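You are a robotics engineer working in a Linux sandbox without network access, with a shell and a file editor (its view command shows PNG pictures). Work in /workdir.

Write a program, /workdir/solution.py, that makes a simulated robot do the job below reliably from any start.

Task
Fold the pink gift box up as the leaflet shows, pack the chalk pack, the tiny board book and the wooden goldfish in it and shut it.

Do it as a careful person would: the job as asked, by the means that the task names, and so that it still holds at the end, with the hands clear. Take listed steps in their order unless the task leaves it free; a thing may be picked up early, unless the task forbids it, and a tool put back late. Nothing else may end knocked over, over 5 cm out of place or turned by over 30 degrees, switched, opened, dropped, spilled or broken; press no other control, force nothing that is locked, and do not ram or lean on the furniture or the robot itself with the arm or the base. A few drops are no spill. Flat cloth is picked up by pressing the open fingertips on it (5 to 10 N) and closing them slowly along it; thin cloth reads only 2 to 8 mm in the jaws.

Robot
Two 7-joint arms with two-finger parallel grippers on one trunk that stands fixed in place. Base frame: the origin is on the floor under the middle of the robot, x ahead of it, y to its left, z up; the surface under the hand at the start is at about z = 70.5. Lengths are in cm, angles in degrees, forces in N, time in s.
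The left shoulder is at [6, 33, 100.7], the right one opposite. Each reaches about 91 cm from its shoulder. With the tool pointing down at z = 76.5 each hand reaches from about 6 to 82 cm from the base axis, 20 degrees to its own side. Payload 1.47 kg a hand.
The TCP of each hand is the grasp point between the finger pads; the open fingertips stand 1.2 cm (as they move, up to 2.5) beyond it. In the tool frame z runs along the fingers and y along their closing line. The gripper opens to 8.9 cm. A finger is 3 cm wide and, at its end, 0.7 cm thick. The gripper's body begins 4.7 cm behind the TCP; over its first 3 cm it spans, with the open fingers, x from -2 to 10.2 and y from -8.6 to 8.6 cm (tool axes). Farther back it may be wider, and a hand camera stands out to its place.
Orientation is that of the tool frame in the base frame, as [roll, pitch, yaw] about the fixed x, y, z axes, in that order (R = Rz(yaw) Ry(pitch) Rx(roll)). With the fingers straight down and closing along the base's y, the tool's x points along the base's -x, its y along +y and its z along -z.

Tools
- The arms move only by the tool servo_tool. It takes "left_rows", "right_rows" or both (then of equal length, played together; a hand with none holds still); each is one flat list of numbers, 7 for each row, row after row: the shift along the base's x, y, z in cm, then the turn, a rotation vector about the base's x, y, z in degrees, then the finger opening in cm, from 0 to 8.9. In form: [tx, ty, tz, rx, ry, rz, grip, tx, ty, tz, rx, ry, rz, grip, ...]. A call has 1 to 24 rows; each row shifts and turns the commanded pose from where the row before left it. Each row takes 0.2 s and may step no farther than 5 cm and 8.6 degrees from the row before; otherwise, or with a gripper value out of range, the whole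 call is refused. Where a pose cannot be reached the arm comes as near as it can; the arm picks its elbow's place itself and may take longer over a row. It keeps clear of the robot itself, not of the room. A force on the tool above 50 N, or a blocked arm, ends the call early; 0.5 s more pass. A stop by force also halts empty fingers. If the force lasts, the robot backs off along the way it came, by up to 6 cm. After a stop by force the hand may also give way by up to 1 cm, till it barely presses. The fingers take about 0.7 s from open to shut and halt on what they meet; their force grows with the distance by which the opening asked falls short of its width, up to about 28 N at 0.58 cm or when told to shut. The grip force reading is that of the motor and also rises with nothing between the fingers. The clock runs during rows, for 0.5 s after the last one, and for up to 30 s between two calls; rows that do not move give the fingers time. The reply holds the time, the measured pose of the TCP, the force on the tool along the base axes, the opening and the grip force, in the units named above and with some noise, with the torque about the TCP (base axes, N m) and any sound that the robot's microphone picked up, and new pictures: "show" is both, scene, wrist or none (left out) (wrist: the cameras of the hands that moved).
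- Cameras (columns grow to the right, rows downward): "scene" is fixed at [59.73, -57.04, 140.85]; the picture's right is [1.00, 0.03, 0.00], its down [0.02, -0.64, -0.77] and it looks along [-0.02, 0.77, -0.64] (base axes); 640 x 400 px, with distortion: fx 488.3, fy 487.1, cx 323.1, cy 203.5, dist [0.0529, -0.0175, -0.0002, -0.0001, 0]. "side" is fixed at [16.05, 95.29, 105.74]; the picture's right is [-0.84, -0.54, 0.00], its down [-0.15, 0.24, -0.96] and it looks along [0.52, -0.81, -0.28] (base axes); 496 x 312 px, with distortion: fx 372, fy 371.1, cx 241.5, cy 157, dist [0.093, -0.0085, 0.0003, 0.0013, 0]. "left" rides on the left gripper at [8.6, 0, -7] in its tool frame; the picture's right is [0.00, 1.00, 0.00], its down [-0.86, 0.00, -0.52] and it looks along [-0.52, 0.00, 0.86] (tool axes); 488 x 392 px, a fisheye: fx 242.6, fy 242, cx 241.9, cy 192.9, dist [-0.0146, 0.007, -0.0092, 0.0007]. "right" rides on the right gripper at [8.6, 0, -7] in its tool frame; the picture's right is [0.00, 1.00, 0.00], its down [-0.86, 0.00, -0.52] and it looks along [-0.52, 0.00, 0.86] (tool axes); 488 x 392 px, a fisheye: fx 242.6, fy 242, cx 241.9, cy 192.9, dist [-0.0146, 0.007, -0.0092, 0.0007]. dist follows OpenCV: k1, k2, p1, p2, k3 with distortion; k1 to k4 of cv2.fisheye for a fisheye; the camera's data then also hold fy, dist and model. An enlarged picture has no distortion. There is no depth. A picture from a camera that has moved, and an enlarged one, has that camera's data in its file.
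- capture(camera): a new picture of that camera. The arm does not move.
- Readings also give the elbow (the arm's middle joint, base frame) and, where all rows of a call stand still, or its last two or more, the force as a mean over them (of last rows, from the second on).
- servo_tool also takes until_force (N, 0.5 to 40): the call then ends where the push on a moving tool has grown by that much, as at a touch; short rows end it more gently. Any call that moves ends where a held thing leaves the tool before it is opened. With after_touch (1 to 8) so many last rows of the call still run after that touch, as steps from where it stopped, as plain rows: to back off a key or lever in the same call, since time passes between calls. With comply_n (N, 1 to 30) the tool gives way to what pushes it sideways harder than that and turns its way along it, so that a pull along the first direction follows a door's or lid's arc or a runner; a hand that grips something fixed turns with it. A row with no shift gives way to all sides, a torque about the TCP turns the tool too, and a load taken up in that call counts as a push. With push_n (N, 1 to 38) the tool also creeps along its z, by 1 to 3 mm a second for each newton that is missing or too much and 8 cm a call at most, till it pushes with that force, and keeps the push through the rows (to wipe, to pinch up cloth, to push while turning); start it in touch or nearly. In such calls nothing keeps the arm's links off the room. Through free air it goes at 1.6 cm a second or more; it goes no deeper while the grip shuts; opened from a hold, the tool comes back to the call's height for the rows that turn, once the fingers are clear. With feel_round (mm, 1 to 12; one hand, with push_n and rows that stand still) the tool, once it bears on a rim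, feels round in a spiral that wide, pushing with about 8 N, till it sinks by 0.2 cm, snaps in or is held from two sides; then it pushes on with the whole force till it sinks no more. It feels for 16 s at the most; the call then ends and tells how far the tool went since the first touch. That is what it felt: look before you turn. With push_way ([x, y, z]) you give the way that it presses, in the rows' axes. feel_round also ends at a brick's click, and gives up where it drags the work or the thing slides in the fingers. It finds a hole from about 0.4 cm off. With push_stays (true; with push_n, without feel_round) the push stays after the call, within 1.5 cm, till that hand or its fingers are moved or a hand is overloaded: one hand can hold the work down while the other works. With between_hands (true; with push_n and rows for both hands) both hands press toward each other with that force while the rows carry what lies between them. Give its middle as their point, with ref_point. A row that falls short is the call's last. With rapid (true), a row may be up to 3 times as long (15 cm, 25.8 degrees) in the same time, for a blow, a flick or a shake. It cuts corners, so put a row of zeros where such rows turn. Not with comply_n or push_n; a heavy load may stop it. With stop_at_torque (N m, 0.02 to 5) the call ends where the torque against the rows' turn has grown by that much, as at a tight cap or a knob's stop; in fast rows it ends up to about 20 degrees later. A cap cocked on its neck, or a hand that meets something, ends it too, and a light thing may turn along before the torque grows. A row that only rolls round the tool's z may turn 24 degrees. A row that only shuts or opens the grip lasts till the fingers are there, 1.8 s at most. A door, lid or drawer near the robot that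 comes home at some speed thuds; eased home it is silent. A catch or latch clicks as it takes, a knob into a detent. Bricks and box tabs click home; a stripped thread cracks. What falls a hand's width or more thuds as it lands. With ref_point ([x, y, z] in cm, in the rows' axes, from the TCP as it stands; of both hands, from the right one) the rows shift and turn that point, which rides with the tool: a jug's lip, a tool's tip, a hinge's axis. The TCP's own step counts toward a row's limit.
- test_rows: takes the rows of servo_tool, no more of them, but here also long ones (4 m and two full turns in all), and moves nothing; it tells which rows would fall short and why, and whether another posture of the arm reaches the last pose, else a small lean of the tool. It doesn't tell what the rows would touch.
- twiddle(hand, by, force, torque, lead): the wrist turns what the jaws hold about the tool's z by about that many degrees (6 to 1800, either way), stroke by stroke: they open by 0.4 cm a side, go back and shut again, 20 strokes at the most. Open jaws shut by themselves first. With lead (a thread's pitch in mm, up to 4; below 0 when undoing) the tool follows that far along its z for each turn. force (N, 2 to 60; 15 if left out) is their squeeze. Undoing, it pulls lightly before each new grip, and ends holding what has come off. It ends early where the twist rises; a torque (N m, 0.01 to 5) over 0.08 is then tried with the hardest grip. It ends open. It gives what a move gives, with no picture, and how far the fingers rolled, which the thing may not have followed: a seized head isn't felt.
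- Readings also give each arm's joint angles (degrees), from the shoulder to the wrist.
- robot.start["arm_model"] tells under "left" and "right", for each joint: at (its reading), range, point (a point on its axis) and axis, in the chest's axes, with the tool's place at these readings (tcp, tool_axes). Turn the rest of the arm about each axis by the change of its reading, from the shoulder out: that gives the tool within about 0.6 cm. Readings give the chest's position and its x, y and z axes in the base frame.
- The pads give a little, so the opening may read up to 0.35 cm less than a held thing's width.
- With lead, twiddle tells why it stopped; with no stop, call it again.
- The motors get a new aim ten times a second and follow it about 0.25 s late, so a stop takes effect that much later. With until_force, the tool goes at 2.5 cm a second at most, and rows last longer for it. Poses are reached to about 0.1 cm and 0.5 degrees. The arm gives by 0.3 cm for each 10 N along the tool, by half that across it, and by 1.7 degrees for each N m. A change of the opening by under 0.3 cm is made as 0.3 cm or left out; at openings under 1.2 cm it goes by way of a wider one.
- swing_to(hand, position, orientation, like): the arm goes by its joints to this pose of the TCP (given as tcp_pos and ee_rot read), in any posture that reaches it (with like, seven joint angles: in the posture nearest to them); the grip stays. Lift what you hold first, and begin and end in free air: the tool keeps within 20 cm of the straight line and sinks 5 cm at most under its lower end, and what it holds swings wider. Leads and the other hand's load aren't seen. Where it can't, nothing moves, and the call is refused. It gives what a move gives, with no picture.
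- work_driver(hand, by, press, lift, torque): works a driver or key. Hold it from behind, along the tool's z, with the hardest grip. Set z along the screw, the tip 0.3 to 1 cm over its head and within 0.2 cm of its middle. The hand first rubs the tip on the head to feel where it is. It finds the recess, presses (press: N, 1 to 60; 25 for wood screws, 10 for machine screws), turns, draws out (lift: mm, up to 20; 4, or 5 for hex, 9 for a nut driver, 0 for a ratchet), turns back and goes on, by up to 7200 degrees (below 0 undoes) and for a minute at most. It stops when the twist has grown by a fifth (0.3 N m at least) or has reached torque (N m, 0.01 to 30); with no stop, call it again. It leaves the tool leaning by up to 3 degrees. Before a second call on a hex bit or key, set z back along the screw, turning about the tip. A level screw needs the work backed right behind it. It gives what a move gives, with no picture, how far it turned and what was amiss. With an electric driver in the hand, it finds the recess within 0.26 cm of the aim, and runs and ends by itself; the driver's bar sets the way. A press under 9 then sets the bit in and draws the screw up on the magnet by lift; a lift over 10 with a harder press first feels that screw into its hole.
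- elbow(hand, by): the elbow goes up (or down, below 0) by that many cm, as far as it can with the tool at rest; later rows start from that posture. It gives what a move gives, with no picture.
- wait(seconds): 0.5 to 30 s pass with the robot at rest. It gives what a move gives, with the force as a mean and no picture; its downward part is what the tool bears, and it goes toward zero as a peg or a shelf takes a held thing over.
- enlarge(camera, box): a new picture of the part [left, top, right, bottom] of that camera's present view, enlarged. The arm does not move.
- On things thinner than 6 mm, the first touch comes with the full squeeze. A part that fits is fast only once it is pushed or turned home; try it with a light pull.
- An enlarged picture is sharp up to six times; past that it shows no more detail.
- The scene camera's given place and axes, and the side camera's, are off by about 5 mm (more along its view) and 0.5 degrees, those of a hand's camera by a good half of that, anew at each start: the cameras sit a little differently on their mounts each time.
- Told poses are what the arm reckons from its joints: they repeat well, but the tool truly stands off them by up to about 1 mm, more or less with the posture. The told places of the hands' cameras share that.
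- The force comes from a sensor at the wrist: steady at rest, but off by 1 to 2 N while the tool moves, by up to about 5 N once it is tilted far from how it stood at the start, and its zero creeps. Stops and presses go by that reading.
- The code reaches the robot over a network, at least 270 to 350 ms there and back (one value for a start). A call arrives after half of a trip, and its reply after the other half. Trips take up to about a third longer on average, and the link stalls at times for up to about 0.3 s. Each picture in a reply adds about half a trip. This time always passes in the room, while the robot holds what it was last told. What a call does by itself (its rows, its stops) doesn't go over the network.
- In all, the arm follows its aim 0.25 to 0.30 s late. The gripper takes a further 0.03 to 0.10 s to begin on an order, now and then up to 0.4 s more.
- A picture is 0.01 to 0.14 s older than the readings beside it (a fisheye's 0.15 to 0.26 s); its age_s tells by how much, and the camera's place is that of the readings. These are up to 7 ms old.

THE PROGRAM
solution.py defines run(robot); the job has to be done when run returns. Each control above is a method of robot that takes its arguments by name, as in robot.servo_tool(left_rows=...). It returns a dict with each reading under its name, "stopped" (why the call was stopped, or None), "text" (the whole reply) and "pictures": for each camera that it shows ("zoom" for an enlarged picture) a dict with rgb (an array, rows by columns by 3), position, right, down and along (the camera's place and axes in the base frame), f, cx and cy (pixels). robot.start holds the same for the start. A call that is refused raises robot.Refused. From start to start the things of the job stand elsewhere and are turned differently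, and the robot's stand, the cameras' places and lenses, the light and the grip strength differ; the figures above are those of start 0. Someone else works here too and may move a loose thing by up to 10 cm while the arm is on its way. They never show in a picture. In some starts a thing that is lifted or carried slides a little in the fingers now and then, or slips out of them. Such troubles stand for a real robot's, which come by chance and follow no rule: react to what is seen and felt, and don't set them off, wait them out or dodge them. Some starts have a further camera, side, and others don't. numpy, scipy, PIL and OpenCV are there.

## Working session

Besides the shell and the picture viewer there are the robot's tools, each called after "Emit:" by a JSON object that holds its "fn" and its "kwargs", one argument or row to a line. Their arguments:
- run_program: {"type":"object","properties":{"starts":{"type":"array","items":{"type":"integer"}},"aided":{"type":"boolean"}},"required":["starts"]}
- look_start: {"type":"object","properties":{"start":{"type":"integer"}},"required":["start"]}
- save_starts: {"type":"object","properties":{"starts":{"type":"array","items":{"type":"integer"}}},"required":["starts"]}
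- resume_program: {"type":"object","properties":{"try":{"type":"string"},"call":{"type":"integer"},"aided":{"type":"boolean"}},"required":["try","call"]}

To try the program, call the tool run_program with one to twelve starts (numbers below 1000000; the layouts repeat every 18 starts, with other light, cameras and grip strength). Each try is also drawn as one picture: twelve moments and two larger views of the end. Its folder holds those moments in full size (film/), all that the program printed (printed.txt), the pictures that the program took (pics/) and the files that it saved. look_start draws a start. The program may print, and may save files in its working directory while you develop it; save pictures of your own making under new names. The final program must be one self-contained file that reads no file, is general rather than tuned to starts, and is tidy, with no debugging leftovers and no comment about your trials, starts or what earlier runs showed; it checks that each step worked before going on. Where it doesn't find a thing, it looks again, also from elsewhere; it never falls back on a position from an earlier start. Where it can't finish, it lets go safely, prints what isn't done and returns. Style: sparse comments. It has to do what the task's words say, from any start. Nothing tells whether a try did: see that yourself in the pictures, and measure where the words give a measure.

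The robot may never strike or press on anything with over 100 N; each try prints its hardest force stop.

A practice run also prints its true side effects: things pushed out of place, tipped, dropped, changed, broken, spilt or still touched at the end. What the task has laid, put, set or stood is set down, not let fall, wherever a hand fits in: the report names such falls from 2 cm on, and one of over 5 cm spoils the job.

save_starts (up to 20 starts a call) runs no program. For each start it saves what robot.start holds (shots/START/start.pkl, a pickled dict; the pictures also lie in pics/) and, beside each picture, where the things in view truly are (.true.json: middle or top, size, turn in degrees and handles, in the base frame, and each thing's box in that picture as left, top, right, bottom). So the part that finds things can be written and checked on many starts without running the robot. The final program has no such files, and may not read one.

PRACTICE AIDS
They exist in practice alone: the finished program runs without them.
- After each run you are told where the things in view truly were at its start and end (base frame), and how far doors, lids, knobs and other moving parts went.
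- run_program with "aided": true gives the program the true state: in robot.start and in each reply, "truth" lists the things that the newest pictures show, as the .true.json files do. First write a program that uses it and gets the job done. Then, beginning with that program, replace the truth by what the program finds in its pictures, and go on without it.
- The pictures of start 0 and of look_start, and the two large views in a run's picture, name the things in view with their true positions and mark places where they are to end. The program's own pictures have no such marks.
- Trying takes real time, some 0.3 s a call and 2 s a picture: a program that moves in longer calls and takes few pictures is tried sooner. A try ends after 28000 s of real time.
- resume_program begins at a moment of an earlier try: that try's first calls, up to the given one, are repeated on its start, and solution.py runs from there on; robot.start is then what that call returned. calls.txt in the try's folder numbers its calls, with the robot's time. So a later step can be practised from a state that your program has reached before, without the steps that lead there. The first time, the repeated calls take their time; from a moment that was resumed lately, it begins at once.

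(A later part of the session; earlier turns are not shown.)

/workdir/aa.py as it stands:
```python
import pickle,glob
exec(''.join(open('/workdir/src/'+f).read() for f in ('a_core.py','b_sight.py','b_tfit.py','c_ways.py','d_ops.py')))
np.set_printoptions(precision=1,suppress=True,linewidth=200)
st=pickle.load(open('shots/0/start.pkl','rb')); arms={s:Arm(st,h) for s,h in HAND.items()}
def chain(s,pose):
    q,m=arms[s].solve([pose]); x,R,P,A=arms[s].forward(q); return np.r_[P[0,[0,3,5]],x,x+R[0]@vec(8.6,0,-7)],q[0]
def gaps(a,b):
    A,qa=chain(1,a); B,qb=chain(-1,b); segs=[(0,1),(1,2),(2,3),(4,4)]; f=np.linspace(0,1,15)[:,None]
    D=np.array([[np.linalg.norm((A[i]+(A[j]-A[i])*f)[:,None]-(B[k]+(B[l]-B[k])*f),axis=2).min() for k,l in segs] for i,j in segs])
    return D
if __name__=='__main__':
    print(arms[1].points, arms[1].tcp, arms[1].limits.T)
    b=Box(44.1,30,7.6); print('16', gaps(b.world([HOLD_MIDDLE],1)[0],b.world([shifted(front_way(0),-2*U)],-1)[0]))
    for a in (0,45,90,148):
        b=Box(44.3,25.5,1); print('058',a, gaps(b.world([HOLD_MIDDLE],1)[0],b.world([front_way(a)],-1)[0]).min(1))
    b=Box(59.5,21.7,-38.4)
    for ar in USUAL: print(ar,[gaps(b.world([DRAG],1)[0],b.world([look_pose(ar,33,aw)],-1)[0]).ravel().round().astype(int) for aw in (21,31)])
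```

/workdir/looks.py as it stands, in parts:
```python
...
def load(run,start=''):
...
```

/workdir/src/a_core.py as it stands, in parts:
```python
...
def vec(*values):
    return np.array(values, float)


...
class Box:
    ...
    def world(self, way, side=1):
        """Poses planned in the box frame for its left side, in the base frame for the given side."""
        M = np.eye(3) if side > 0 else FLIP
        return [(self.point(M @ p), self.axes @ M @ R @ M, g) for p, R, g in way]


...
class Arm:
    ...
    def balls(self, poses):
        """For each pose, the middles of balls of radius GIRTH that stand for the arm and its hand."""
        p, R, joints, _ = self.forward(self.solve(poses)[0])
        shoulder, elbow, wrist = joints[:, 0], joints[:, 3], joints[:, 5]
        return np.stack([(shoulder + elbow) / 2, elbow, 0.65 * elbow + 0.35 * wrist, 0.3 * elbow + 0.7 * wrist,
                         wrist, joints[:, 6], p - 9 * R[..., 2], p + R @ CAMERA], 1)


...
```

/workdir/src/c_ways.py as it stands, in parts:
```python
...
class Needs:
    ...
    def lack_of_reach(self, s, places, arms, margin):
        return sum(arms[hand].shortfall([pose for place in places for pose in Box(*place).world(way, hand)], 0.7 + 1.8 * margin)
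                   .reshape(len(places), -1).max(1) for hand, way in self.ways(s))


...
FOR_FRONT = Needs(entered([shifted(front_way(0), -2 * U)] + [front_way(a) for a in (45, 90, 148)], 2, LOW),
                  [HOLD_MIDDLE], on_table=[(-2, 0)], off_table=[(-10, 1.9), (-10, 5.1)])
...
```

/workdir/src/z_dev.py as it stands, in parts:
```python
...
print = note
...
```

```bash
cd /workdir; cat > aa5.py <<'E'
from aa import *
import collections
out=[o for o in pickle.load(open('runs/062_start16/probe.pkl','rb')) if o]
print(collections.Counter(tuple(sorted(set(re.findall(r'row \d+: ([^;,]*)',o[2])))) for o in out))
bad=[];good=[]
for s,ways,text,place,k,i in out:
    m=re.search(r"row (\d+): the arm would meet the robot's body",text)
    if m:
        r=int(m.group(1)); B=arms[s].balls([ways[s][r-1]])[0]; bad.append((s,B*[1,s,1],k,i,place,r))
    elif 'short' not in text: good.append((s,arms[s].balls([ways[s][-1]])[0]*[1,s,1],k,i,place))
for s,B,k,i,place,r in bad: print(s,k,i,r,place,'el',B[1],'wr',B[4],'p6',B[5],'hand',B[6],'cam',B[7])
print()
for s,B,k,i,place in sorted(good,key=lambda g:np.linalg.norm(g[1][4,:2]))[:25]: print(s,k,i,place,'el',B[1],'wr',B[4],'p6',B[5],'hand',B[6],'cam',B[7])
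pickle.dump((bad,good),open('/tmp/bg.pkl','wb'))
E
python3 aa5.py | cut -c1-190
```

```text
Counter({(): 671, ("the arm would meet the robot's body",): 18, ('the arm would meet the other arm',): 4, ('joint 2',): 4, ('joint 4 at its end (1 is at the shoulder)',): 2, ('the arm is str
1 3 2 22 [40.4 17.4 17.5] el [ -4.2  27.1 128.1] wr [15.9 22.5 99.7] p6 [23.1 16.4 91.6] hand [25.7 17.  86.3] cam [24.1 25.4 84.2]
1 0 2 22 [42.4 10.1  9.8] el [ -0.9  23.9 128.2] wr [18.7 18.4 99.6] p6 [25.  11.4 91.6] hand [27.7 11.6 86.3] cam [27.2 20.2 84.2]
1 1 1 22 [45.5 20.5 21.8] el [ -1.6  26.2 128.7] wr [ 19.8  23.4 100.9] p6 [27.4 17.9 92.9] hand [29.9 18.6 87.6] cam [27.7 26.9 85.5]
1 3 2 22 [44.6 22.  11. ] el [  1.6  21.8 128. ] wr [20.8 29.8 99.6] p6 [27.2 23.  91.6] hand [29.9 23.2 86.3] cam [29.2 31.8 84.1]
1 4 1 22 [ 38.3  28.  -24.5] el [  2.3  10.6 119.9] wr [ 19.7  34.9 101.6] p6 [24.1 40.3 91.4] hand [26.1 39.1 85.9] cam [30.1 46.5 83.5]
1 4 1 22 [41.3 40.5  5.7] el [ -2.8  35.4 129.1] wr [ 19.6  35.4 102. ] p6 [23.1 42.9 92.9] hand [25.8 43.  87.6] cam [25.7 51.5 85.4]
1 5 1 22 [38.2  9.8  2.5] el [ -4.5  31.1 128.5] wr [ 14.8  21.  101. ] p6 [20.1 13.3 92.9] hand [22.8 13.2 87.6] cam [23.4 21.7 85.5]
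1 0 2 22 [45.8 15.2 17.1] el [  1.   22.8 128.2] wr [21.3 20.4 99.6] p6 [28.4 14.3 91.6] hand [31.  14.9 86.3] cam [29.4 23.3 84.1]
1 3 2 22 [47.8 17.3  7.5] el [  4.6  21.4 128.1] wr [24.5 26.5 99.6] p6 [30.5 19.3 91.6] hand [33.2 19.4 86.3] cam [33.  28.  84.1]
1 0 1 21 [38.  23.2 34.7] el [-11.7  36.2 124.4] wr [ 12.7  21.3 104.1] p6 [21.1 17.3 96.1] hand [23.4 18.4 90.6] cam [19.5 26.  88.4]
1 1 2 22 [47.1 17.2 14.5] el [  2.7  22.5 128.4] wr [22.8 23.5 99.6] p6 [29.6 17.1 91.6] hand [32.3 17.5 86.3] cam [31.1 26.  84.1]
1 1 3 24 [38.3 17.6 23.8] el [  5.1  26.8 129.8] wr [21.  22.1 98.9] p6 [27.1 16.5 89.7] hand [28.5 17.1 83.9] cam [25.5 25.2 82. ]
1 4 0 24 [39.7 18.1 27.7] el [-11.1  31.8 125. ] wr [ 12.9  16.6 104.5] p6 [21.4 12.4 96.5] hand [24.  13.8 91.3] cam [20.9 21.9 89.6]
1 1 1 22 [42.6 37.9  5.3] el [ -0.9  46.4 126.4] wr [ 19.9  32.8 101.5] p6 [24.4 40.5 92.9] hand [27.  40.5 87.6] cam [27.1 49.  85.4]
1 1 1 22 [43.2 15.9 23.6] el [ -3.8  25.7 127.9] wr [ 17.4  17.9 101. ] p6 [25.1 12.6 92.9] hand [27.7 13.5 87.6] cam [25.2 21.7 85.5]
1 4 2 22 [46.8 19.2 23.2] el [  1.5  22.5 128.2] wr [21.9 21.7 99.6] p6 [29.6 16.4 91.6] hand [32.2 17.3 86.3] cam [29.7 25.5 84.2]
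1 3 1 22 [40.1 11.7 13.4] el [ -4.8  28.4 128.1] wr [ 15.1  18.2 101. ] p6 [21.7 11.7 92.9] hand [24.4 12.1 87.6] cam [23.4 20.6 85.5]
1 3 2 21 [ 38.4  28.1 -19.4] el [ -2.4  11.1 119. ] wr [ 19.5  33.9 103.8] p6 [25.2 39.2 94.2] hand [27.1 38.1 88.7] cam [30.4 45.9 86.1]

-1 7 7 [ 38.1  21.3 -23.4] el [-10.   15.1 118.4] wr [12.   9.8 91.5] p6 [14.  -1.8 87.9] hand [17.1 -5.  83.9] cam [24.3 -0.2 82.6]
1 2 0 [38.1 11.1 24.6] el [-11.2  29.  124.7] wr [ 11.3  11.1 104.5] p6 [19.5  6.5 96.5] hand [22.2  7.7 91.3] cam [19.5 16.  89.6]
-1 4 1 [40.1 15.3 -3.2] el [ -2.3  11.3 119.3] wr [15.1 -5.6 93.9] p6 [ 21.1 -12.8  85.9] hand [ 24.  -12.7  80.7] cam [24.6 -4.  79. ]
-1 11 4 [ 43.7  17.9 -34.5] el [  8.3  17.1 125.8] wr [ 12.6 -10.5 104.6] p6 [ 17.8 -12.6  93.5] hand [ 21.3 -10.1  89.5] cam [27.4 -6.  94.4]
-1 11 4 [ 42.7  23.2 -13.3] el [  9.1  20.7 127.6] wr [ 15.9  -4.5 104.1] p6 [20.4 -8.9 93.5] hand [24.7 -7.9 89.5] cam [31.8 -6.2 94.4]
-1 1 2 [38.7 12.   7.3] el [ -1.   12.  120.7] wr [16.9  1.9 92.2] p6 [21.4 -6.3 84.2] hand [24.4 -6.7 79. ] cam [26.5  1.7 77.3]
-1 7 7 [ 45.3  34.8 -15.8] el [  9.6  11.  120.5] wr [17.3 -1.9 88.8] p6 [ 24.  -12.2  87.9] hand [ 26.6 -15.8  83.9] cam [ 34.5 -12.   82.6]
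-1 11 4 [ 45.9  13.3 -19.2] el [  8.9  25.3 129.3] wr [ 17.6   2.3 104.4] p6 [22.3 -1.4 93.5] hand [26.4  0.  89.5] cam [33.3  2.5 94.4]
-1 4 1 [39.8 15.2 10.4] el [  0.2  12.6 121.6] wr [17.8  0.1 93.9] p6 [21.9 -8.4 85.9] hand [24.8 -8.9 80.7] cam [27.4 -0.6 79. ]
-1 11 4 [ 48.5  13.  -29.7] el [  9.7  21.8 128. ] wr [ 18.   -2.9 104.4] p6 [23.1 -5.6 93.5] hand [26.9 -3.4 89.5] cam [33.3  0.2 94.4]
-1 8 7 [ 39.4  24.8 -28.6] el [ -0.   13.3 122.2] wr [17.6  5.2 93. ] p6 [22.3 -5.4 88.6] hand [25.3 -7.6 84. ] cam [33.  -3.2 84.2]
-1 3 2 [38.5 16.  15.3] el [  0.9  11.3 120.5] wr [18.8  0.9 92.2] p6 [22.2 -7.9 84.2] hand [25.  -8.7 79. ] cam [28.3 -0.6 77.3]
-1 2 0 [38.6 12.3 16.1] el [  1.9  24.4 128.9] wr [ 18.2   5.1 104.5] p6 [21.4 -3.7 96.5] hand [24.3 -4.6 91.3] cam [27.6  3.4 89.6]
-1 2 0 [43.1 15.6 -3.3] el [  0.5  16.6 124.9] wr [ 18.1  -6.  104.5] p6 [ 24.1 -13.2  96.5] hand [ 27.  -13.   91.3] cam [27.6 -4.4 89.6]
-1 2 1 [41.7 16.9  7.4] el [  1.4  11.5 120.8] wr [18.9 -2.8 93.9] p6 [ 23.4 -11.   85.9] hand [ 26.4 -11.4  80.7] cam [28.5 -3.  79. ]
-1 7 6 [ 49.2  38.6 -20.2] el [  5.4  12.3 122.1] wr [18.7 -4.7 94.3] p6 [ 25.2 -15.1  93.3] hand [ 28.1 -18.5  89.3] cam [ 35.6 -14.1  88. ]
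1 1 0 [39.   8.6 10.7] el [ -7.6  32.1 127.2] wr [ 13.   14.9 104.5] p6 [19.9  8.5 96.5] hand [22.8  9.1 91.3] cam [22.2 17.7 89.6]
-1 5 0 [41.8 20.9 -1.2] el [  1.1  14.5 123.5] wr [ 17.1 -10.4 104.5] p6 [ 22.8 -17.8  96.5] hand [ 25.8 -17.8  91.3] cam [26.6 -9.2 89.6]
-1 6 18 [ 38.   41.4 -28.6] el [  9.4  15.5 124.6] wr [19.8 -4.2 97.5] p6 [ 24.6 -15.3  94.9] hand [ 26.4 -18.7  90.3] cam [ 24.3 -26.8  92.9]
-1 11 4 [44.7 26.  -5.3] el [ 10.7  20.7 127.4] wr [ 20.5  -3.4 103.8] p6 [24.6 -8.7 93.5] hand [29.  -8.3 89.5] cam [36.3 -7.7 94.4]
-1 4 1 [42.2 18.  12.3] el [  3.   11.5 121.1] wr [20.7 -2.  93.9] p6 [ 24.5 -10.5  85.9] hand [ 27.4 -11.2  80.7] cam [30.2 -3.  79. ]
-1 7 12 [ 38.   20.7 -10.7] el [  7.7  29.7 130.2] wr [ 19.3   8.3 104.9] p6 [27.7  5.  96.5] hand [28.2  2.  91.3] cam [27.   8.4 85.3]
-1 7 8 [ 44.4  21.6 -14.9] el [ 16.3  11.7 118.7] wr [19.7  7.3 84.1] p6 [26.5 -3.  83.2] hand [29.  -6.6 79.2] cam [36.9 -2.9 77.9]
-1 2 1 [45.9  9.5 -1.3] el [  2.2  11.9 121.3] wr [21.2  1.  93.9] p6 [26.9 -6.4 85.9] hand [29.9 -6.3 80.7] cam [30.7  2.3 79. ]
-1 11 4 [43.4 19.7 -1.2] el [  9.7  25.8 129.4] wr [ 21.1   4.2 104.1] p6 [24.6 -1.1 93.5] hand [29.  -1.  89.5] cam [36.3 -0.9 94.4]
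```

```bash
cd /workdir; cat > aa6.py <<'E'
from aa import *
bad,good=pickle.load(open('/tmp/bg.pkl','rb')); sh=vec(6,33,100.7)
print(arms[1].limits.T, arms[1].points)
print('bad',np.sort([np.linalg.norm(b[1][4]-sh) for b in bad]))
for g in sorted(good,key=lambda g:np.linalg.norm(g[1][4]-sh))[:30]: print(round(np.linalg.norm(g[1][4]-sh),1),g[0],g[2],g[3],g[4],g[1][4])
for x in (42.5,43.5):
  for s in (1,-1):
    print('x',x,'s',s)
    for y in range(12,45,4):
        print('  y',y,' '.join('%3.0f'%np.linalg.norm(arms[s].balls(Box(x,y,p).world(FOR_FRONT.work,s))[:,4]-arms[s].shoulder,axis=1).min()+('*' if FOR_FRONT.lack_of_reach(s,np.array([[x,y,p]]),arms,1)[0]>0 else ' ') for p in range(-36,37,12)))
E
python3 aa6.py | cut -c1-190
```

```text
[[-175. -116. -175.   -3. -175.  -95. -175.]
 [ 175.  118.  175.  181.  175.  178.  175.]] [[  6.   33.  100.7]
 [  6.   33.  100.7]
 [ -2.1  27.7 128.3]
 [  2.9  28.1 129.9]
 [ 37.5  33.2 127.4]
 [ 37.5  33.2 127.4]
 [ 45.   34.6 117.7]]
bad [13.9 13.9 13.9 13.9 13.9 14.5 14.9 15.2 16.8 17.3 18.3 18.7 18.9 19.3 19.4 19.5 19.6 19.8]
13.9 1 11 5 [ 44.2  17.1 -15. ] [17.2 34.5 92.6]
13.9 1 11 5 [46.6 21.8 -5.2] [17.2 35.2 92.8]
13.9 1 2 0 [48.5 43.9 24. ] [ 18.6  38.7 101.6]
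13.9 1 3 0 [48.9 41.4 15.4] [ 19.8  34.3 101.4]
13.9 1 3 0 [ 44.5  16.4 -17.9] [ 19.8  33.3 102.1]
13.9 1 2 1 [ 42.6  20.5 -13.6] [14. 27. 91.]
13.9 1 2 0 [ 42.2  12.2 -18.4] [ 19.4  30.3 102.9]
13.9 1 2 0 [46.8 27.9 -8.7] [ 19.2  29.3 102.8]
13.9 1 1 0 [ 47.2  17.  -16.6] [ 18.9  27.7 101.2]
13.9 1 8 11 [41.5 16.8 28.6] [ 18.   35.9 107.2]
13.9 1 11 4 [44.8 22.   0.4] [ 19.9  33.3 100.8]
13.9 1 0 0 [ 46.2  25.7 -12.4] [ 19.   28.7 102.9]
13.9 1 11 4 [ 43.4  14.2 -10.8] [19.6 30.5 99.1]
14.1 1 0 0 [49.1 27.1 -8.4] [ 19.9  31.3 101.6]
14.2 1 5 1 [46.5 33.   8.6] [15.9 32.6 90.5]
14.4 1 3 2 [43.  37.8 11.2] [13.7 35.2 88.8]
14.4 1 1 0 [39.2 13.2  6.3] [ 13.8  21.5 104.5]
14.5 1 2 1 [46.7 36.6 13.6] [16.3 33.5 90.5]
14.6 1 2 0 [48.9 35.6 -0.4] [ 20.5  33.9 102.2]
14.8 1 3 0 [38.4  8.4 -6.5] [ 15.4  22.2 104.5]
14.9 1 4 3 [39.4 38.1  0.2] [19.8 37.6 97.4]
15.0 1 0 1 [47.3 35.8  8.1] [16.8 34.9 90.5]
15.1 1 1 0 [45.3 21.6 14.1] [ 19.   26.4 104.5]
15.1 1 5 0 [48.1 24.4  7.1] [ 20.8  31.6 103.5]
15.1 1 3 2 [43.7 28.7 -9.6] [15.3 35.1 88.9]
15.2 1 1 1 [ 39.3  10.2 -13.1] [18.  26.5 93.9]
15.2 1 2 3 [41.2 39.8 30.2] [20.5 36.2 97.4]
15.3 1 4 0 [42.5 17.  13.3] [ 16.2  22.2 104.5]
15.5 1 5 0 [42.1 12.  -3.8] [ 18.5  24.6 104.5]
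15.8 1 1 2 [45.8 34.8 20.1] [16.6 31.  89.1]
x 42.5 s 1
  y 12  14   14   14*  16   19   23   25*
  y 16  14   14*  14*  14*  16*  20   24*
  y 20  14   14*  14*  14*  14*  17   22*
  y 24  15   14*  14*  14*  14*  14*  18 
  y 28  17   14*  14*  14*  14*  14*  15*
  y 32  20   14   14*  14*  14*  14*  14*
  y 36  22   17   14*  14*  14*  14*  14*
  y 40  25   20   15   14*  14*  14*  14*
  y 44  28   24*  19*  14*  14*  14*  14*
x 42.5 s -1
  y 12  40*  41*  41*  36   33   30   29 
  y 16  43*  44*  44*  40   36   34   32 
  y 20  47*  47*  47*  44*  40   38   35 
  y 24  50*  50*  51*  48*  44*  41   39 
  y 28  53*  53*  54*  51*  48*  45*  42 
  y 32  57*  57*  57*  55*  51*  48*  46*
  y 36  60*  60*  61*  59*  55*  52*  49*
  y 40  64*  64*  64*  63*  59*  55*  53*
  y 44  65*  65*  65*  64*  63*  59*  56*
x 43.5 s 1
  y 12  15   14   14   17*  19   24   26*
  y 16  15   14   14*  14*  16   20   25*
  y 20  15   14*  14*  14*  14*  17   22*
  y 24  16   14*  14*  14*  14*  14*  19*
  y 28  18   14   14*  14*  14*  14*  16*
  y 32  20   15   14*  14*  14*  14*  14*
  y 36  23   18   14   14*  14*  14*  14*
  y 40  26   21   16   14*  14*  14*  14*
  y 44  29*  24*  19*  14*  14*  14*  14*
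x 43.5 s -1
  y 12  41*  41*  41*  37   33   31   29 
  y 16  44*  44*  45*  40   37   34   32 
  y 20  47*  47*  48*  44*  40   38   35 
  y 24  51*  51*  51*  48*  44*  42   39 
  y 28  54*  54*  54*  52*  48*  45   43 
  y 32  57*  57*  58*  56*  52*  49*  46*
  y 36  61*  61*  61*  59*  55*  52*  50*
  y 40  64*  64*  65*  63*  59*  56*  53*
  y 44  65*  65*  65*  65*  63*  59*  57*
```

```bash
cd /workdir; ls; wc -l src/*; cat build.sh; cat dev/w1.py; cat src/a_core.py
```

```text
aa.py
aa2.py
aa3.py
aa4.py
aa5.py
aa6.py
build.sh
c1.py
c2.py
c3.py
c4.py
c5.py
c6.py
chk.py
dev
dry.py
lg
looks.py
mont.py
o1.py
opt.py
pics
r1.py
r2.py
r3.py
r4.py
r5.py
r6.py
r7.py
runs
shots
solution.py
src
src_v1
src_v2
src_v3
src_v4
start0
sub.py
t1.py
t2.py
tools_geom.py
tools_lay.py
tools_sheet.py
tv1.py
v
ve.py
ve2.py
ve3.py
vfit.py
vlib.py
vo.py
vres.py
vroom.py
  375 src/a_core.py
  168 src/b_sight.py
  161 src/b_tfit.py
  228 src/c_ways.py
  504 src/d_ops.py
  210 src/e_main.py
  142 src/z_dev.py
 1788 total
#!/bin/bash
# dev build: ./build.sh dev/xN.py
cd /workdir; cat src/[a-y]_*.py src/z_dev.py $1 > solution.py; python3 -m pyflakes solution.py 2>/dev/null | grep -v redefinition; python3 -c "import ast;ast.parse(open('solution.py').read())"
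WATCH.update(["lock_side","tuck","bend_flap","press_lid","fold_wing","raise_side","square_lid"])
"""Fold the pink mailer box, pack the three toys from the tray in it and shut it."""
import re
from collections import namedtuple

import cv2
import numpy as np
from scipy.spatial.transform import Rotation

TABLE = 70.5
TRAY = 71.1
CARD = 0.28
TOYS = {"chalk pack": (7.5, 4.2, 1.6), "wooden goldfish": (6.7, 3.6, 1.6), "tiny board book": (5.2, 5.2, 1.7)}
HAND = {1: "left", -1: "right"}
U, V, Z = np.eye(3)
FLIP = np.diag([1.0, -1.0, 1.0])
CAMERA = np.array([8.6, 0, -7])


class Failed(Exception):
    pass


# ---------------------------------------------------------------- geometry

def vec(*values):
    return np.array(values, float)


def unit(v):
    return v / np.linalg.norm(v)


def sind(a):
    return np.sin(np.radians(a))


def cosd(a):
    return np.cos(np.radians(a))


def wrap(a):
    return (a + 180) % 360 - 180


def azimuth(v):
    return np.degrees(np.arctan2(v[1], v[0]))


def heading(a):
    return vec(cosd(a), sind(a), 0)


def rot(v):
    return cv2.Rodrigues(np.radians(np.asarray(v, float)))[0]


def rotvec(R):
    return np.degrees(Rotation.from_matrix(R).as_rotvec())


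def span(a, b, step):
    return np.linspace(a, b, int(np.ceil(abs(b - a) / step)) + 1)


def tool(yaw, lean=0.0, toward=0.0):
    """Fingers down, camera side at azimuth yaw, the wrist leaning toward an azimuth."""
    return rot(lean * heading(toward + 90)) @ rot(yaw * Z) @ np.diag([1.0, -1.0, -1.0])


def tilt_of(R):
    size = np.hypot(R[0, 2], R[1, 2])
    return vec(R[1, 2], -R[0, 2], 0) / max(size, 1e-9) * np.degrees(np.arctan2(size, -R[2, 2]))


def yaw_of(R):
    return azimuth((R[0, 0] - R[1, 1], R[1, 0] + R[0, 1]))


def tip_length(grip):
    """How far the fingertips stand beyond the TCP."""
    return np.sqrt(5.5 ** 2 - (grip / 2 - 0.9) ** 2) - 2.99


def tips_at(point, R, grip, pad=None):
    """The pose with the fingertips at a point: their middle, or the pad on the side `pad`."""
    side = 0 if pad is None else np.sign(R[:, 1] @ pad) * grip / 2
    return point - R @ vec(0, side, tip_length(grip)), R, grip


def tips_of(pose):
    return pose[0] + pose[1][:, 2] * tip_length(pose[2])


def opened(pose, grip):
    return pose[0], pose[1], grip


def shifted(pose, by):
    return pose[0] + by, pose[1], pose[2]


def backed(pose, by):
    return shifted(pose, -by * pose[1][:, 2])


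# ---------------------------------------------------------------- the blank

def _both(half):
    return half + [(u, -v) for u, v in reversed(half) if v]


def _panels():
    """name: (parent, point on the crease, crease axis, outline); u runs to the lid, v to the left."""
    notch = [(-11.15 + 1.05 * cosd(a), 1.05 * sind(a)) for a in (90, 60, 30, 0)]
    corner = [(24.65 + 2.1 * sind(a), 5.1 + 2.1 * cosd(a)) for a in (0, 22.5, 45, 67.5, 90)]
    ear = [(5.68, 8.5), (5.68, 13.0), (6.1, 13.42), (9.38, 13.42), (10.73, 10.95), (10.93, 8.5)]
    inner = [(-5.15, 15.31), (-4.85, 20.82), (-3.85, 20.82), (-3.65, 21.1), (-2.05, 21.1), (-1.85, 20.82)]
    panels = {
        "floor": (None, None, None, _both([(-5.4, 8.83), (5.4, 8.83)])),
        "front": ("floor", -5.4 * U, V, _both([(-5.4, 8.5), (-11.15, 8.5)] + notch)),
        "back": ("floor", 5.4 * U, -V, _both([(5.4, 8.5), (11.2, 8.5)])),
        "lid": ("back", 11.2 * U, -V, _both([(11.2, 7.82), (21.55, 7.82)])),
        "flap": ("lid", 21.55 * U, -V, _both([(21.55, 7.2)] + corner)),
    }
    for s, name in HAND.items():
        for part, parent, crease, outline in (
                ("front ear", "front", 8.5, [(-u, v) for u, v in ear]),
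                ("back ear", "back", 8.5, ear),
                ("wing", "lid", 7.82, [(11.35, 7.82), (11.6, 8.8), (12.3, 9.85), (13.9, 11.35), (15.9, 12.55),
                                       (19.38, 12.55), (20.97, 7.82)]),
                ("outer", "floor", 8.83, [(-5.53, 8.83), (-5.53, 14.65), (5.53, 14.65), (5.53, 8.83)]),
                ("top", name + " outer", 14.65, [(-5.15, 14.65), (-5.15, 15.31), (5.15, 15.31), (5.15, 14.65)]),
                ("inner", name + " top", 15.31, inner + [(-u, v) for u, v in inner[::-1]])):
            panels[name + " " + part] = (parent, s * crease * V, s * U, [(u, s * v) for u, v in outline])
    return panels


def _rim(outline, step):
    corners = np.c_[outline, np.zeros(len(outline))]
    return np.concatenate([np.linspace(a, b, int(np.linalg.norm(b - a) / step) + 1, endpoint=False)
                           for a, b in zip(corners, np.roll(corners, -1, 0))])


PANELS = _panels()
RIMS = {name: _rim(panel[3], 2.0) for name, panel in PANELS.items()}


def panel_frames(angles):
    """For each panel, the turn and shift that take the flat blank's (u, v, 0) to its middle plane in the box frame."""
    frames = {}
    for name, (parent, point, axis, _) in PANELS.items():
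        R, t = frames[name] = frames.get(parent, (np.eye(3), CARD / 2 * Z))
        if angles.get(name):
            Q = rot(axis * angles[name])
            frames[name] = R @ Q, t + R @ (point - Q @ point)
    return frames


def outside_at(name, angles, u, v):
    """A point on a panel's outer face, and the panel's axes."""
    R, t = panel_frames(angles)[name]
    return t + R @ vec(u, v, -CARD / 2), R


class Box:
    def __init__(self, x, y, yaw, angles=()):
        self.place = vec(x, y, yaw)
        self.angles = dict.fromkeys(PANELS, 0.0) | dict(angles)

    @property
    def centre(self):
        return vec(*self.place[:2], TABLE)

    @property
    def axes(self):
        return rot(self.place[2] * Z)

    def point(self, p):
        return self.centre + np.asarray(p) @ self.axes.T

    def local(self, points):
        return (points - self.centre) @ self.axes

    def outline(self):
        """Points along the edges of all panels, in the box frame."""
        return np.concatenate([t + RIMS[name] @ R.T for name, (R, t) in panel_frames(self.angles).items()])

    def world(self, way, side=1):
        """Poses planned in the box frame for its left side, in the base frame for the given side."""
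        M = np.eye(3) if side > 0 else FLIP
        return [(self.point(M @ p), self.axes @ M @ R @ M, g) for p, R, g in way]


# ---------------------------------------------------------------- the arms

class Arm:
    GIRTH = vec(8, 8, 9, 9, 8, 6, 4.5, 6)

    def __init__(self, start, name):
        model, chest = start["arm_model"][name], vec(*start["chest position"])
        self.sign = 1 if name == "right" else -1
        self.at, self.limits = np.array(model["at"]), np.array(model["range"])
        self.points = np.array(model["point"]) + chest
        self.axes = np.array([unit(vec(*a)) for a in model["axis"]])
        self.tcp = np.array(model["tcp"]) + chest
        self.R = Rotation.from_matrix(np.array(model["tool_axes"]).T).as_matrix()
        self.shoulder = self.points[0]

    def twist(self, p, R):
        """The camera side's azimuth, counted from the direction in which the arm stretches."""
        return wrap(yaw_of(R) - azimuth(p - self.shoulder))

    def forward(self, q):
        R, t, points, axes = np.tile(np.eye(3), (len(q), 1, 1)), np.zeros((len(q), 3)), [], []
        for p, a, turn in zip(self.points, self.axes, np.radians(q - self.at).T):
            points.append(R @ p + t)
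            axes.append(R @ a)
            R = R @ Rotation.from_rotvec(np.outer(turn, a)).as_matrix()
            t = points[-1] - R @ p
        return R @ self.tcp + t, R @ self.R, np.stack(points, 1), np.stack(axes, 1)

    def solve(self, poses, spare=1.0):
        """Elbow-up joint angles for each pose, kept `spare` from their limits, and by how much they miss it."""
        p, R = np.array([pose[0] for pose in poses]), np.array([pose[1] for pose in poses])
        q = np.array([(self.sign * azimuth(a - self.shoulder), 25, 0, 100, 0, 50, -self.sign * self.twist(a, b))
                      for a, b in zip(p, R)])
        low, high = self.limits.T + [[spare], [-spare]]
        free = np.ones((len(q), 1, 7))
        for i in range(24):
            x, Q, points, axes = self.forward(q)
            miss = np.c_[(p - x) / 30, Rotation.from_matrix(R @ Q.mT).as_rotvec()][..., None]
            J = np.concatenate([np.cross(axes, x[:, None] - points) / 30, axes], 2).mT * free
            ease = -np.radians(q * [0, 0, 0.5 * (i < 12), 0, 0, 0, 0])[..., None]
            damping = (1e-4 + 0.02 * miss.mT @ miss) * np.eye(6)
            step = np.degrees(J.mT @ np.linalg.solve(J @ J.mT + damping, miss - J @ ease) + ease)[..., 0]
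            step /= np.maximum(1, np.abs(step).max(1, keepdims=True) / 20)
            q = np.clip(q + step, low, high)
            free = ((low < q) & (q < high) | (i < 12))[:, None]
        return q, 30 * np.linalg.norm(miss[..., 0], axis=1)

    def shortfall(self, poses, margin=1.0):
        """Zero for each pose that the arm reaches with `margin` cm and some degrees in each joint to spare."""
        farther = [(p + margin * unit(p - 15 * R[:, 2] - self.shoulder), R) for p, R, _ in poses]
        wound = np.abs([self.twist(p, R) for p, R in farther]) - 168 + 4 * margin
        across = [21 + 1.6 * margin - np.linalg.norm((p - 20 * R[:, 2] - FLIP @ self.shoulder)[:2]) for p, R, _ in poses]
        return np.maximum(0, [self.solve(farther, 1 + 3 * margin)[1] - 0.1, wound / 5, across]).sum(0)

    def balls(self, poses):
        """For each pose, the middles of balls of radius GIRTH that stand for the arm and its hand."""
        p, R, joints, _ = self.forward(self.solve(poses)[0])
        shoulder, elbow, wrist = joints[:, 0], joints[:, 3], joints[:, 5]
        return np.stack([(shoulder + elbow) / 2, elbow, 0.65 * elbow + 0.35 * wrist, 0.3 * elbow + 0.7 * wrist,
                         wrist, joints[:, 6], p - 9 * R[..., 2], p + R @ CAMERA], 1)


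class Robot:
    """Collects the hands' ways, as lists of (TCP, axes, opening), and plays them in as few calls as it can."""

    def __init__(self, robot):
        self.api, self.reading = robot, robot.start
        self.arms = {s: Arm(robot.start, name) for s, name in HAND.items()}
        self.queue = {s: [] for s in HAND}
        self.sent = {s: self.measured(s) for s in HAND}
        self.carrying, self.clicks = False, 0

    def call(self, control, **arguments):
        self.reading = getattr(self.api, control)(**arguments)
        self.clicks += "".join(re.findall("heard:.*", self.reading["text"])).count("click")
        return self.reading

    def measured(self, s):
        r, name = self.reading, HAND[s]
        R = Rotation.from_euler("xyz", r[name + "_ee_rot"], degrees=True).as_matrix()
        return vec(*r[name + "_tcp_pos"]), R, float(np.clip(r[name + "_grip_width"], 0, 8.9))

    def aim(self, s):
        return self.queue[s][-1] if self.queue[s] else self.sent[s]

    def pose(self, s):
        self.play()
        return self.measured(s)

    def force(self, s):
        self.play()
        return vec(*self.reading.get(HAND[s] + "_mean force", self.reading[HAND[s] + "_wrist_force"]))

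    def crowding(self, s, poses, others):
        """Zero for each pose in which this arm keeps well clear of the other one in all of its poses."""
        mine, theirs = self.arms[s].balls(poses), self.arms[-s].balls(others)
        gaps = np.linalg.norm(mine[:, None, :, None] - theirs[:, None], axis=-1) - Arm.GIRTH - Arm.GIRTH[:, None]
        return np.maximum(0, 7 - gaps.min((1, 2, 3)))

    def move(self, s, way, step=3.0, turn=7.0, rest=0, together=False, **options):
        """A move with options of the servo tool is played at once; it returns whether until_force ended it."""
        if options or self.queue[-s] and not together:
            self.play()
        for p1, R1, g1 in way:
            p, R, g = self.aim(s)
            spin = rotvec(R1 @ R.T)
            n = max(1, int(np.ceil(max(np.linalg.norm(p1 - p) / step, np.linalg.norm(spin) / turn) - 1e-6)))
            self.queue[s] += [(p + (p1 - p) * f, rot(spin * f) @ R, g + (g1 - g) * f) for f in np.arange(1, n + 1) / n]
        self.queue[s] += [self.aim(s)] * rest
        return bool(options) and self.play(**options)

    def play(self, show="none", **options):
        count = max(map(len, self.queue.values()))
        ways = {s: way + way[-1:] * (count - len(way)) for s, way in self.queue.items() if way}
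        self.queue, first = {s: [] for s in HAND}, 0
        while first < count:
            last, rows = min(count, first + 24), {}
            for s, way in ways.items():
                steps = [[*(b[0] - a[0]), *rotvec(b[1] @ a[1].T), b[2]] for a, b in zip([self.sent[s]] + way[first:], way[first:last])]
                rows[HAND[s] + "_rows"] = np.ravel(steps).round(5).tolist()
            reply = self.call("servo_tool", **rows, **options, **({"show": show} if last == count and show != "none" else {}))
            why = reply["stopped"] or ""
            for s, way in ways.items():
                missed = "out of reach" in reply["text"] and np.linalg.norm(self.measured(s)[0] - way[last - 1][0]) > 1.2
                self.sent[s] = opened(self.measured(s), way[last - 1][2]) if why else way[last - 1]
                if missed and not why:
                    raise Failed("the %s hand can't reach" % HAND[s])
            if "left the tool" in why and not self.carrying:
                row = int(re.search(r"row (\d+)", why + " row 24").group(1))
                for s, way in ways.items():
                    self.move(s, way[min(first + row, last) - 1:], 4.5, 8.4, together=True)
                return self.play(show, **options)
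            if why and "until_force" in options and not re.search("limit|blocked|left the tool", why):
                return True
            if why:
                raise Failed(why.split(" (the readings")[0])
            first = last
        return False

    def stay(self, s, rows, **options):
        return self.move(s, [], rest=rows, **options)

    def grip(self, s, opening, step=9.0):
        self.move(s, [opened(self.aim(s), g) for g in span(self.aim(s)[2], opening, step)[1:]], rest=2)

    def wait(self, seconds):
        self.play()
        self.call("wait", seconds=seconds)

    def settle(self, *hands, show="none"):
        """In free air a hand is where it is told to be, whatever a push or a stop has added to its aim."""
        for s in hands:
            self.stay(s, 2, together=True)
        self.play(show)
        self.sent.update({s: opened(self.measured(s), self.sent[s][2]) for s in hands})

    def straighten(self, s):
        """Takes the arm back to its elbow-up posture if it has wandered off; only well clear of things."""
        p, R, _ = self.pose(s)
        natural, miss = self.arms[s].solve([(p, R)])
        if miss[0] < 0.1 and np.abs(natural[0] - self.reading[HAND[s] + "_joint angles"]).max() > 35:
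            try:
                self.call("swing_to", hand=HAND[s], position=p.tolist(), like=natural[0].tolist(),
                          orientation=Rotation.from_matrix(R).as_euler("xyz", degrees=True).tolist())
            except self.api.Refused:
                return
            self.settle(s)

    def glide(self, s, pose, together=False):
        """A move in free air: it rises early, sinks late and turns the wrist the way round in which it has room."""
        arm, ends = self.arms[s], (self.aim(s), pose)
        (a, b), (tilt0, tilt1) = map(tips_of, ends), (tilt_of(end[1]) for end in ends)
        twist0, twist1 = (arm.twist(tips_of(end), end[1]) for end in ends)
        corner = vec(*min(a, b, key=lambda point: point[2])[:2], max(a[2], b[2]))
        length = 2 * max(np.linalg.norm(corner - a), np.linalg.norm(corner - b))
        sweep = twist1 - twist0 + azimuth(b - arm.shoulder) - azimuth(a - arm.shoulder)
        n, way = int(max(length / 4.6, np.hypot(np.linalg.norm(tilt1 - tilt0), sweep) / 7.3)) + 1, []
        for f in np.arange(1, n + 1) / n:
            point = (1 - f) ** 2 * a + 2 * f * (1 - f) * corner + f ** 2 * b
            yaw = azimuth(point - arm.shoulder) + twist0 + (twist1 - twist0) * f
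            way.append(tips_at(point, rot(tilt0 + (tilt1 - tilt0) * f) @ tool(yaw), ends[0][2] + (pose[2] - ends[0][2]) * f))
        self.move(s, way, step=4.95, turn=8.55, together=together)
```

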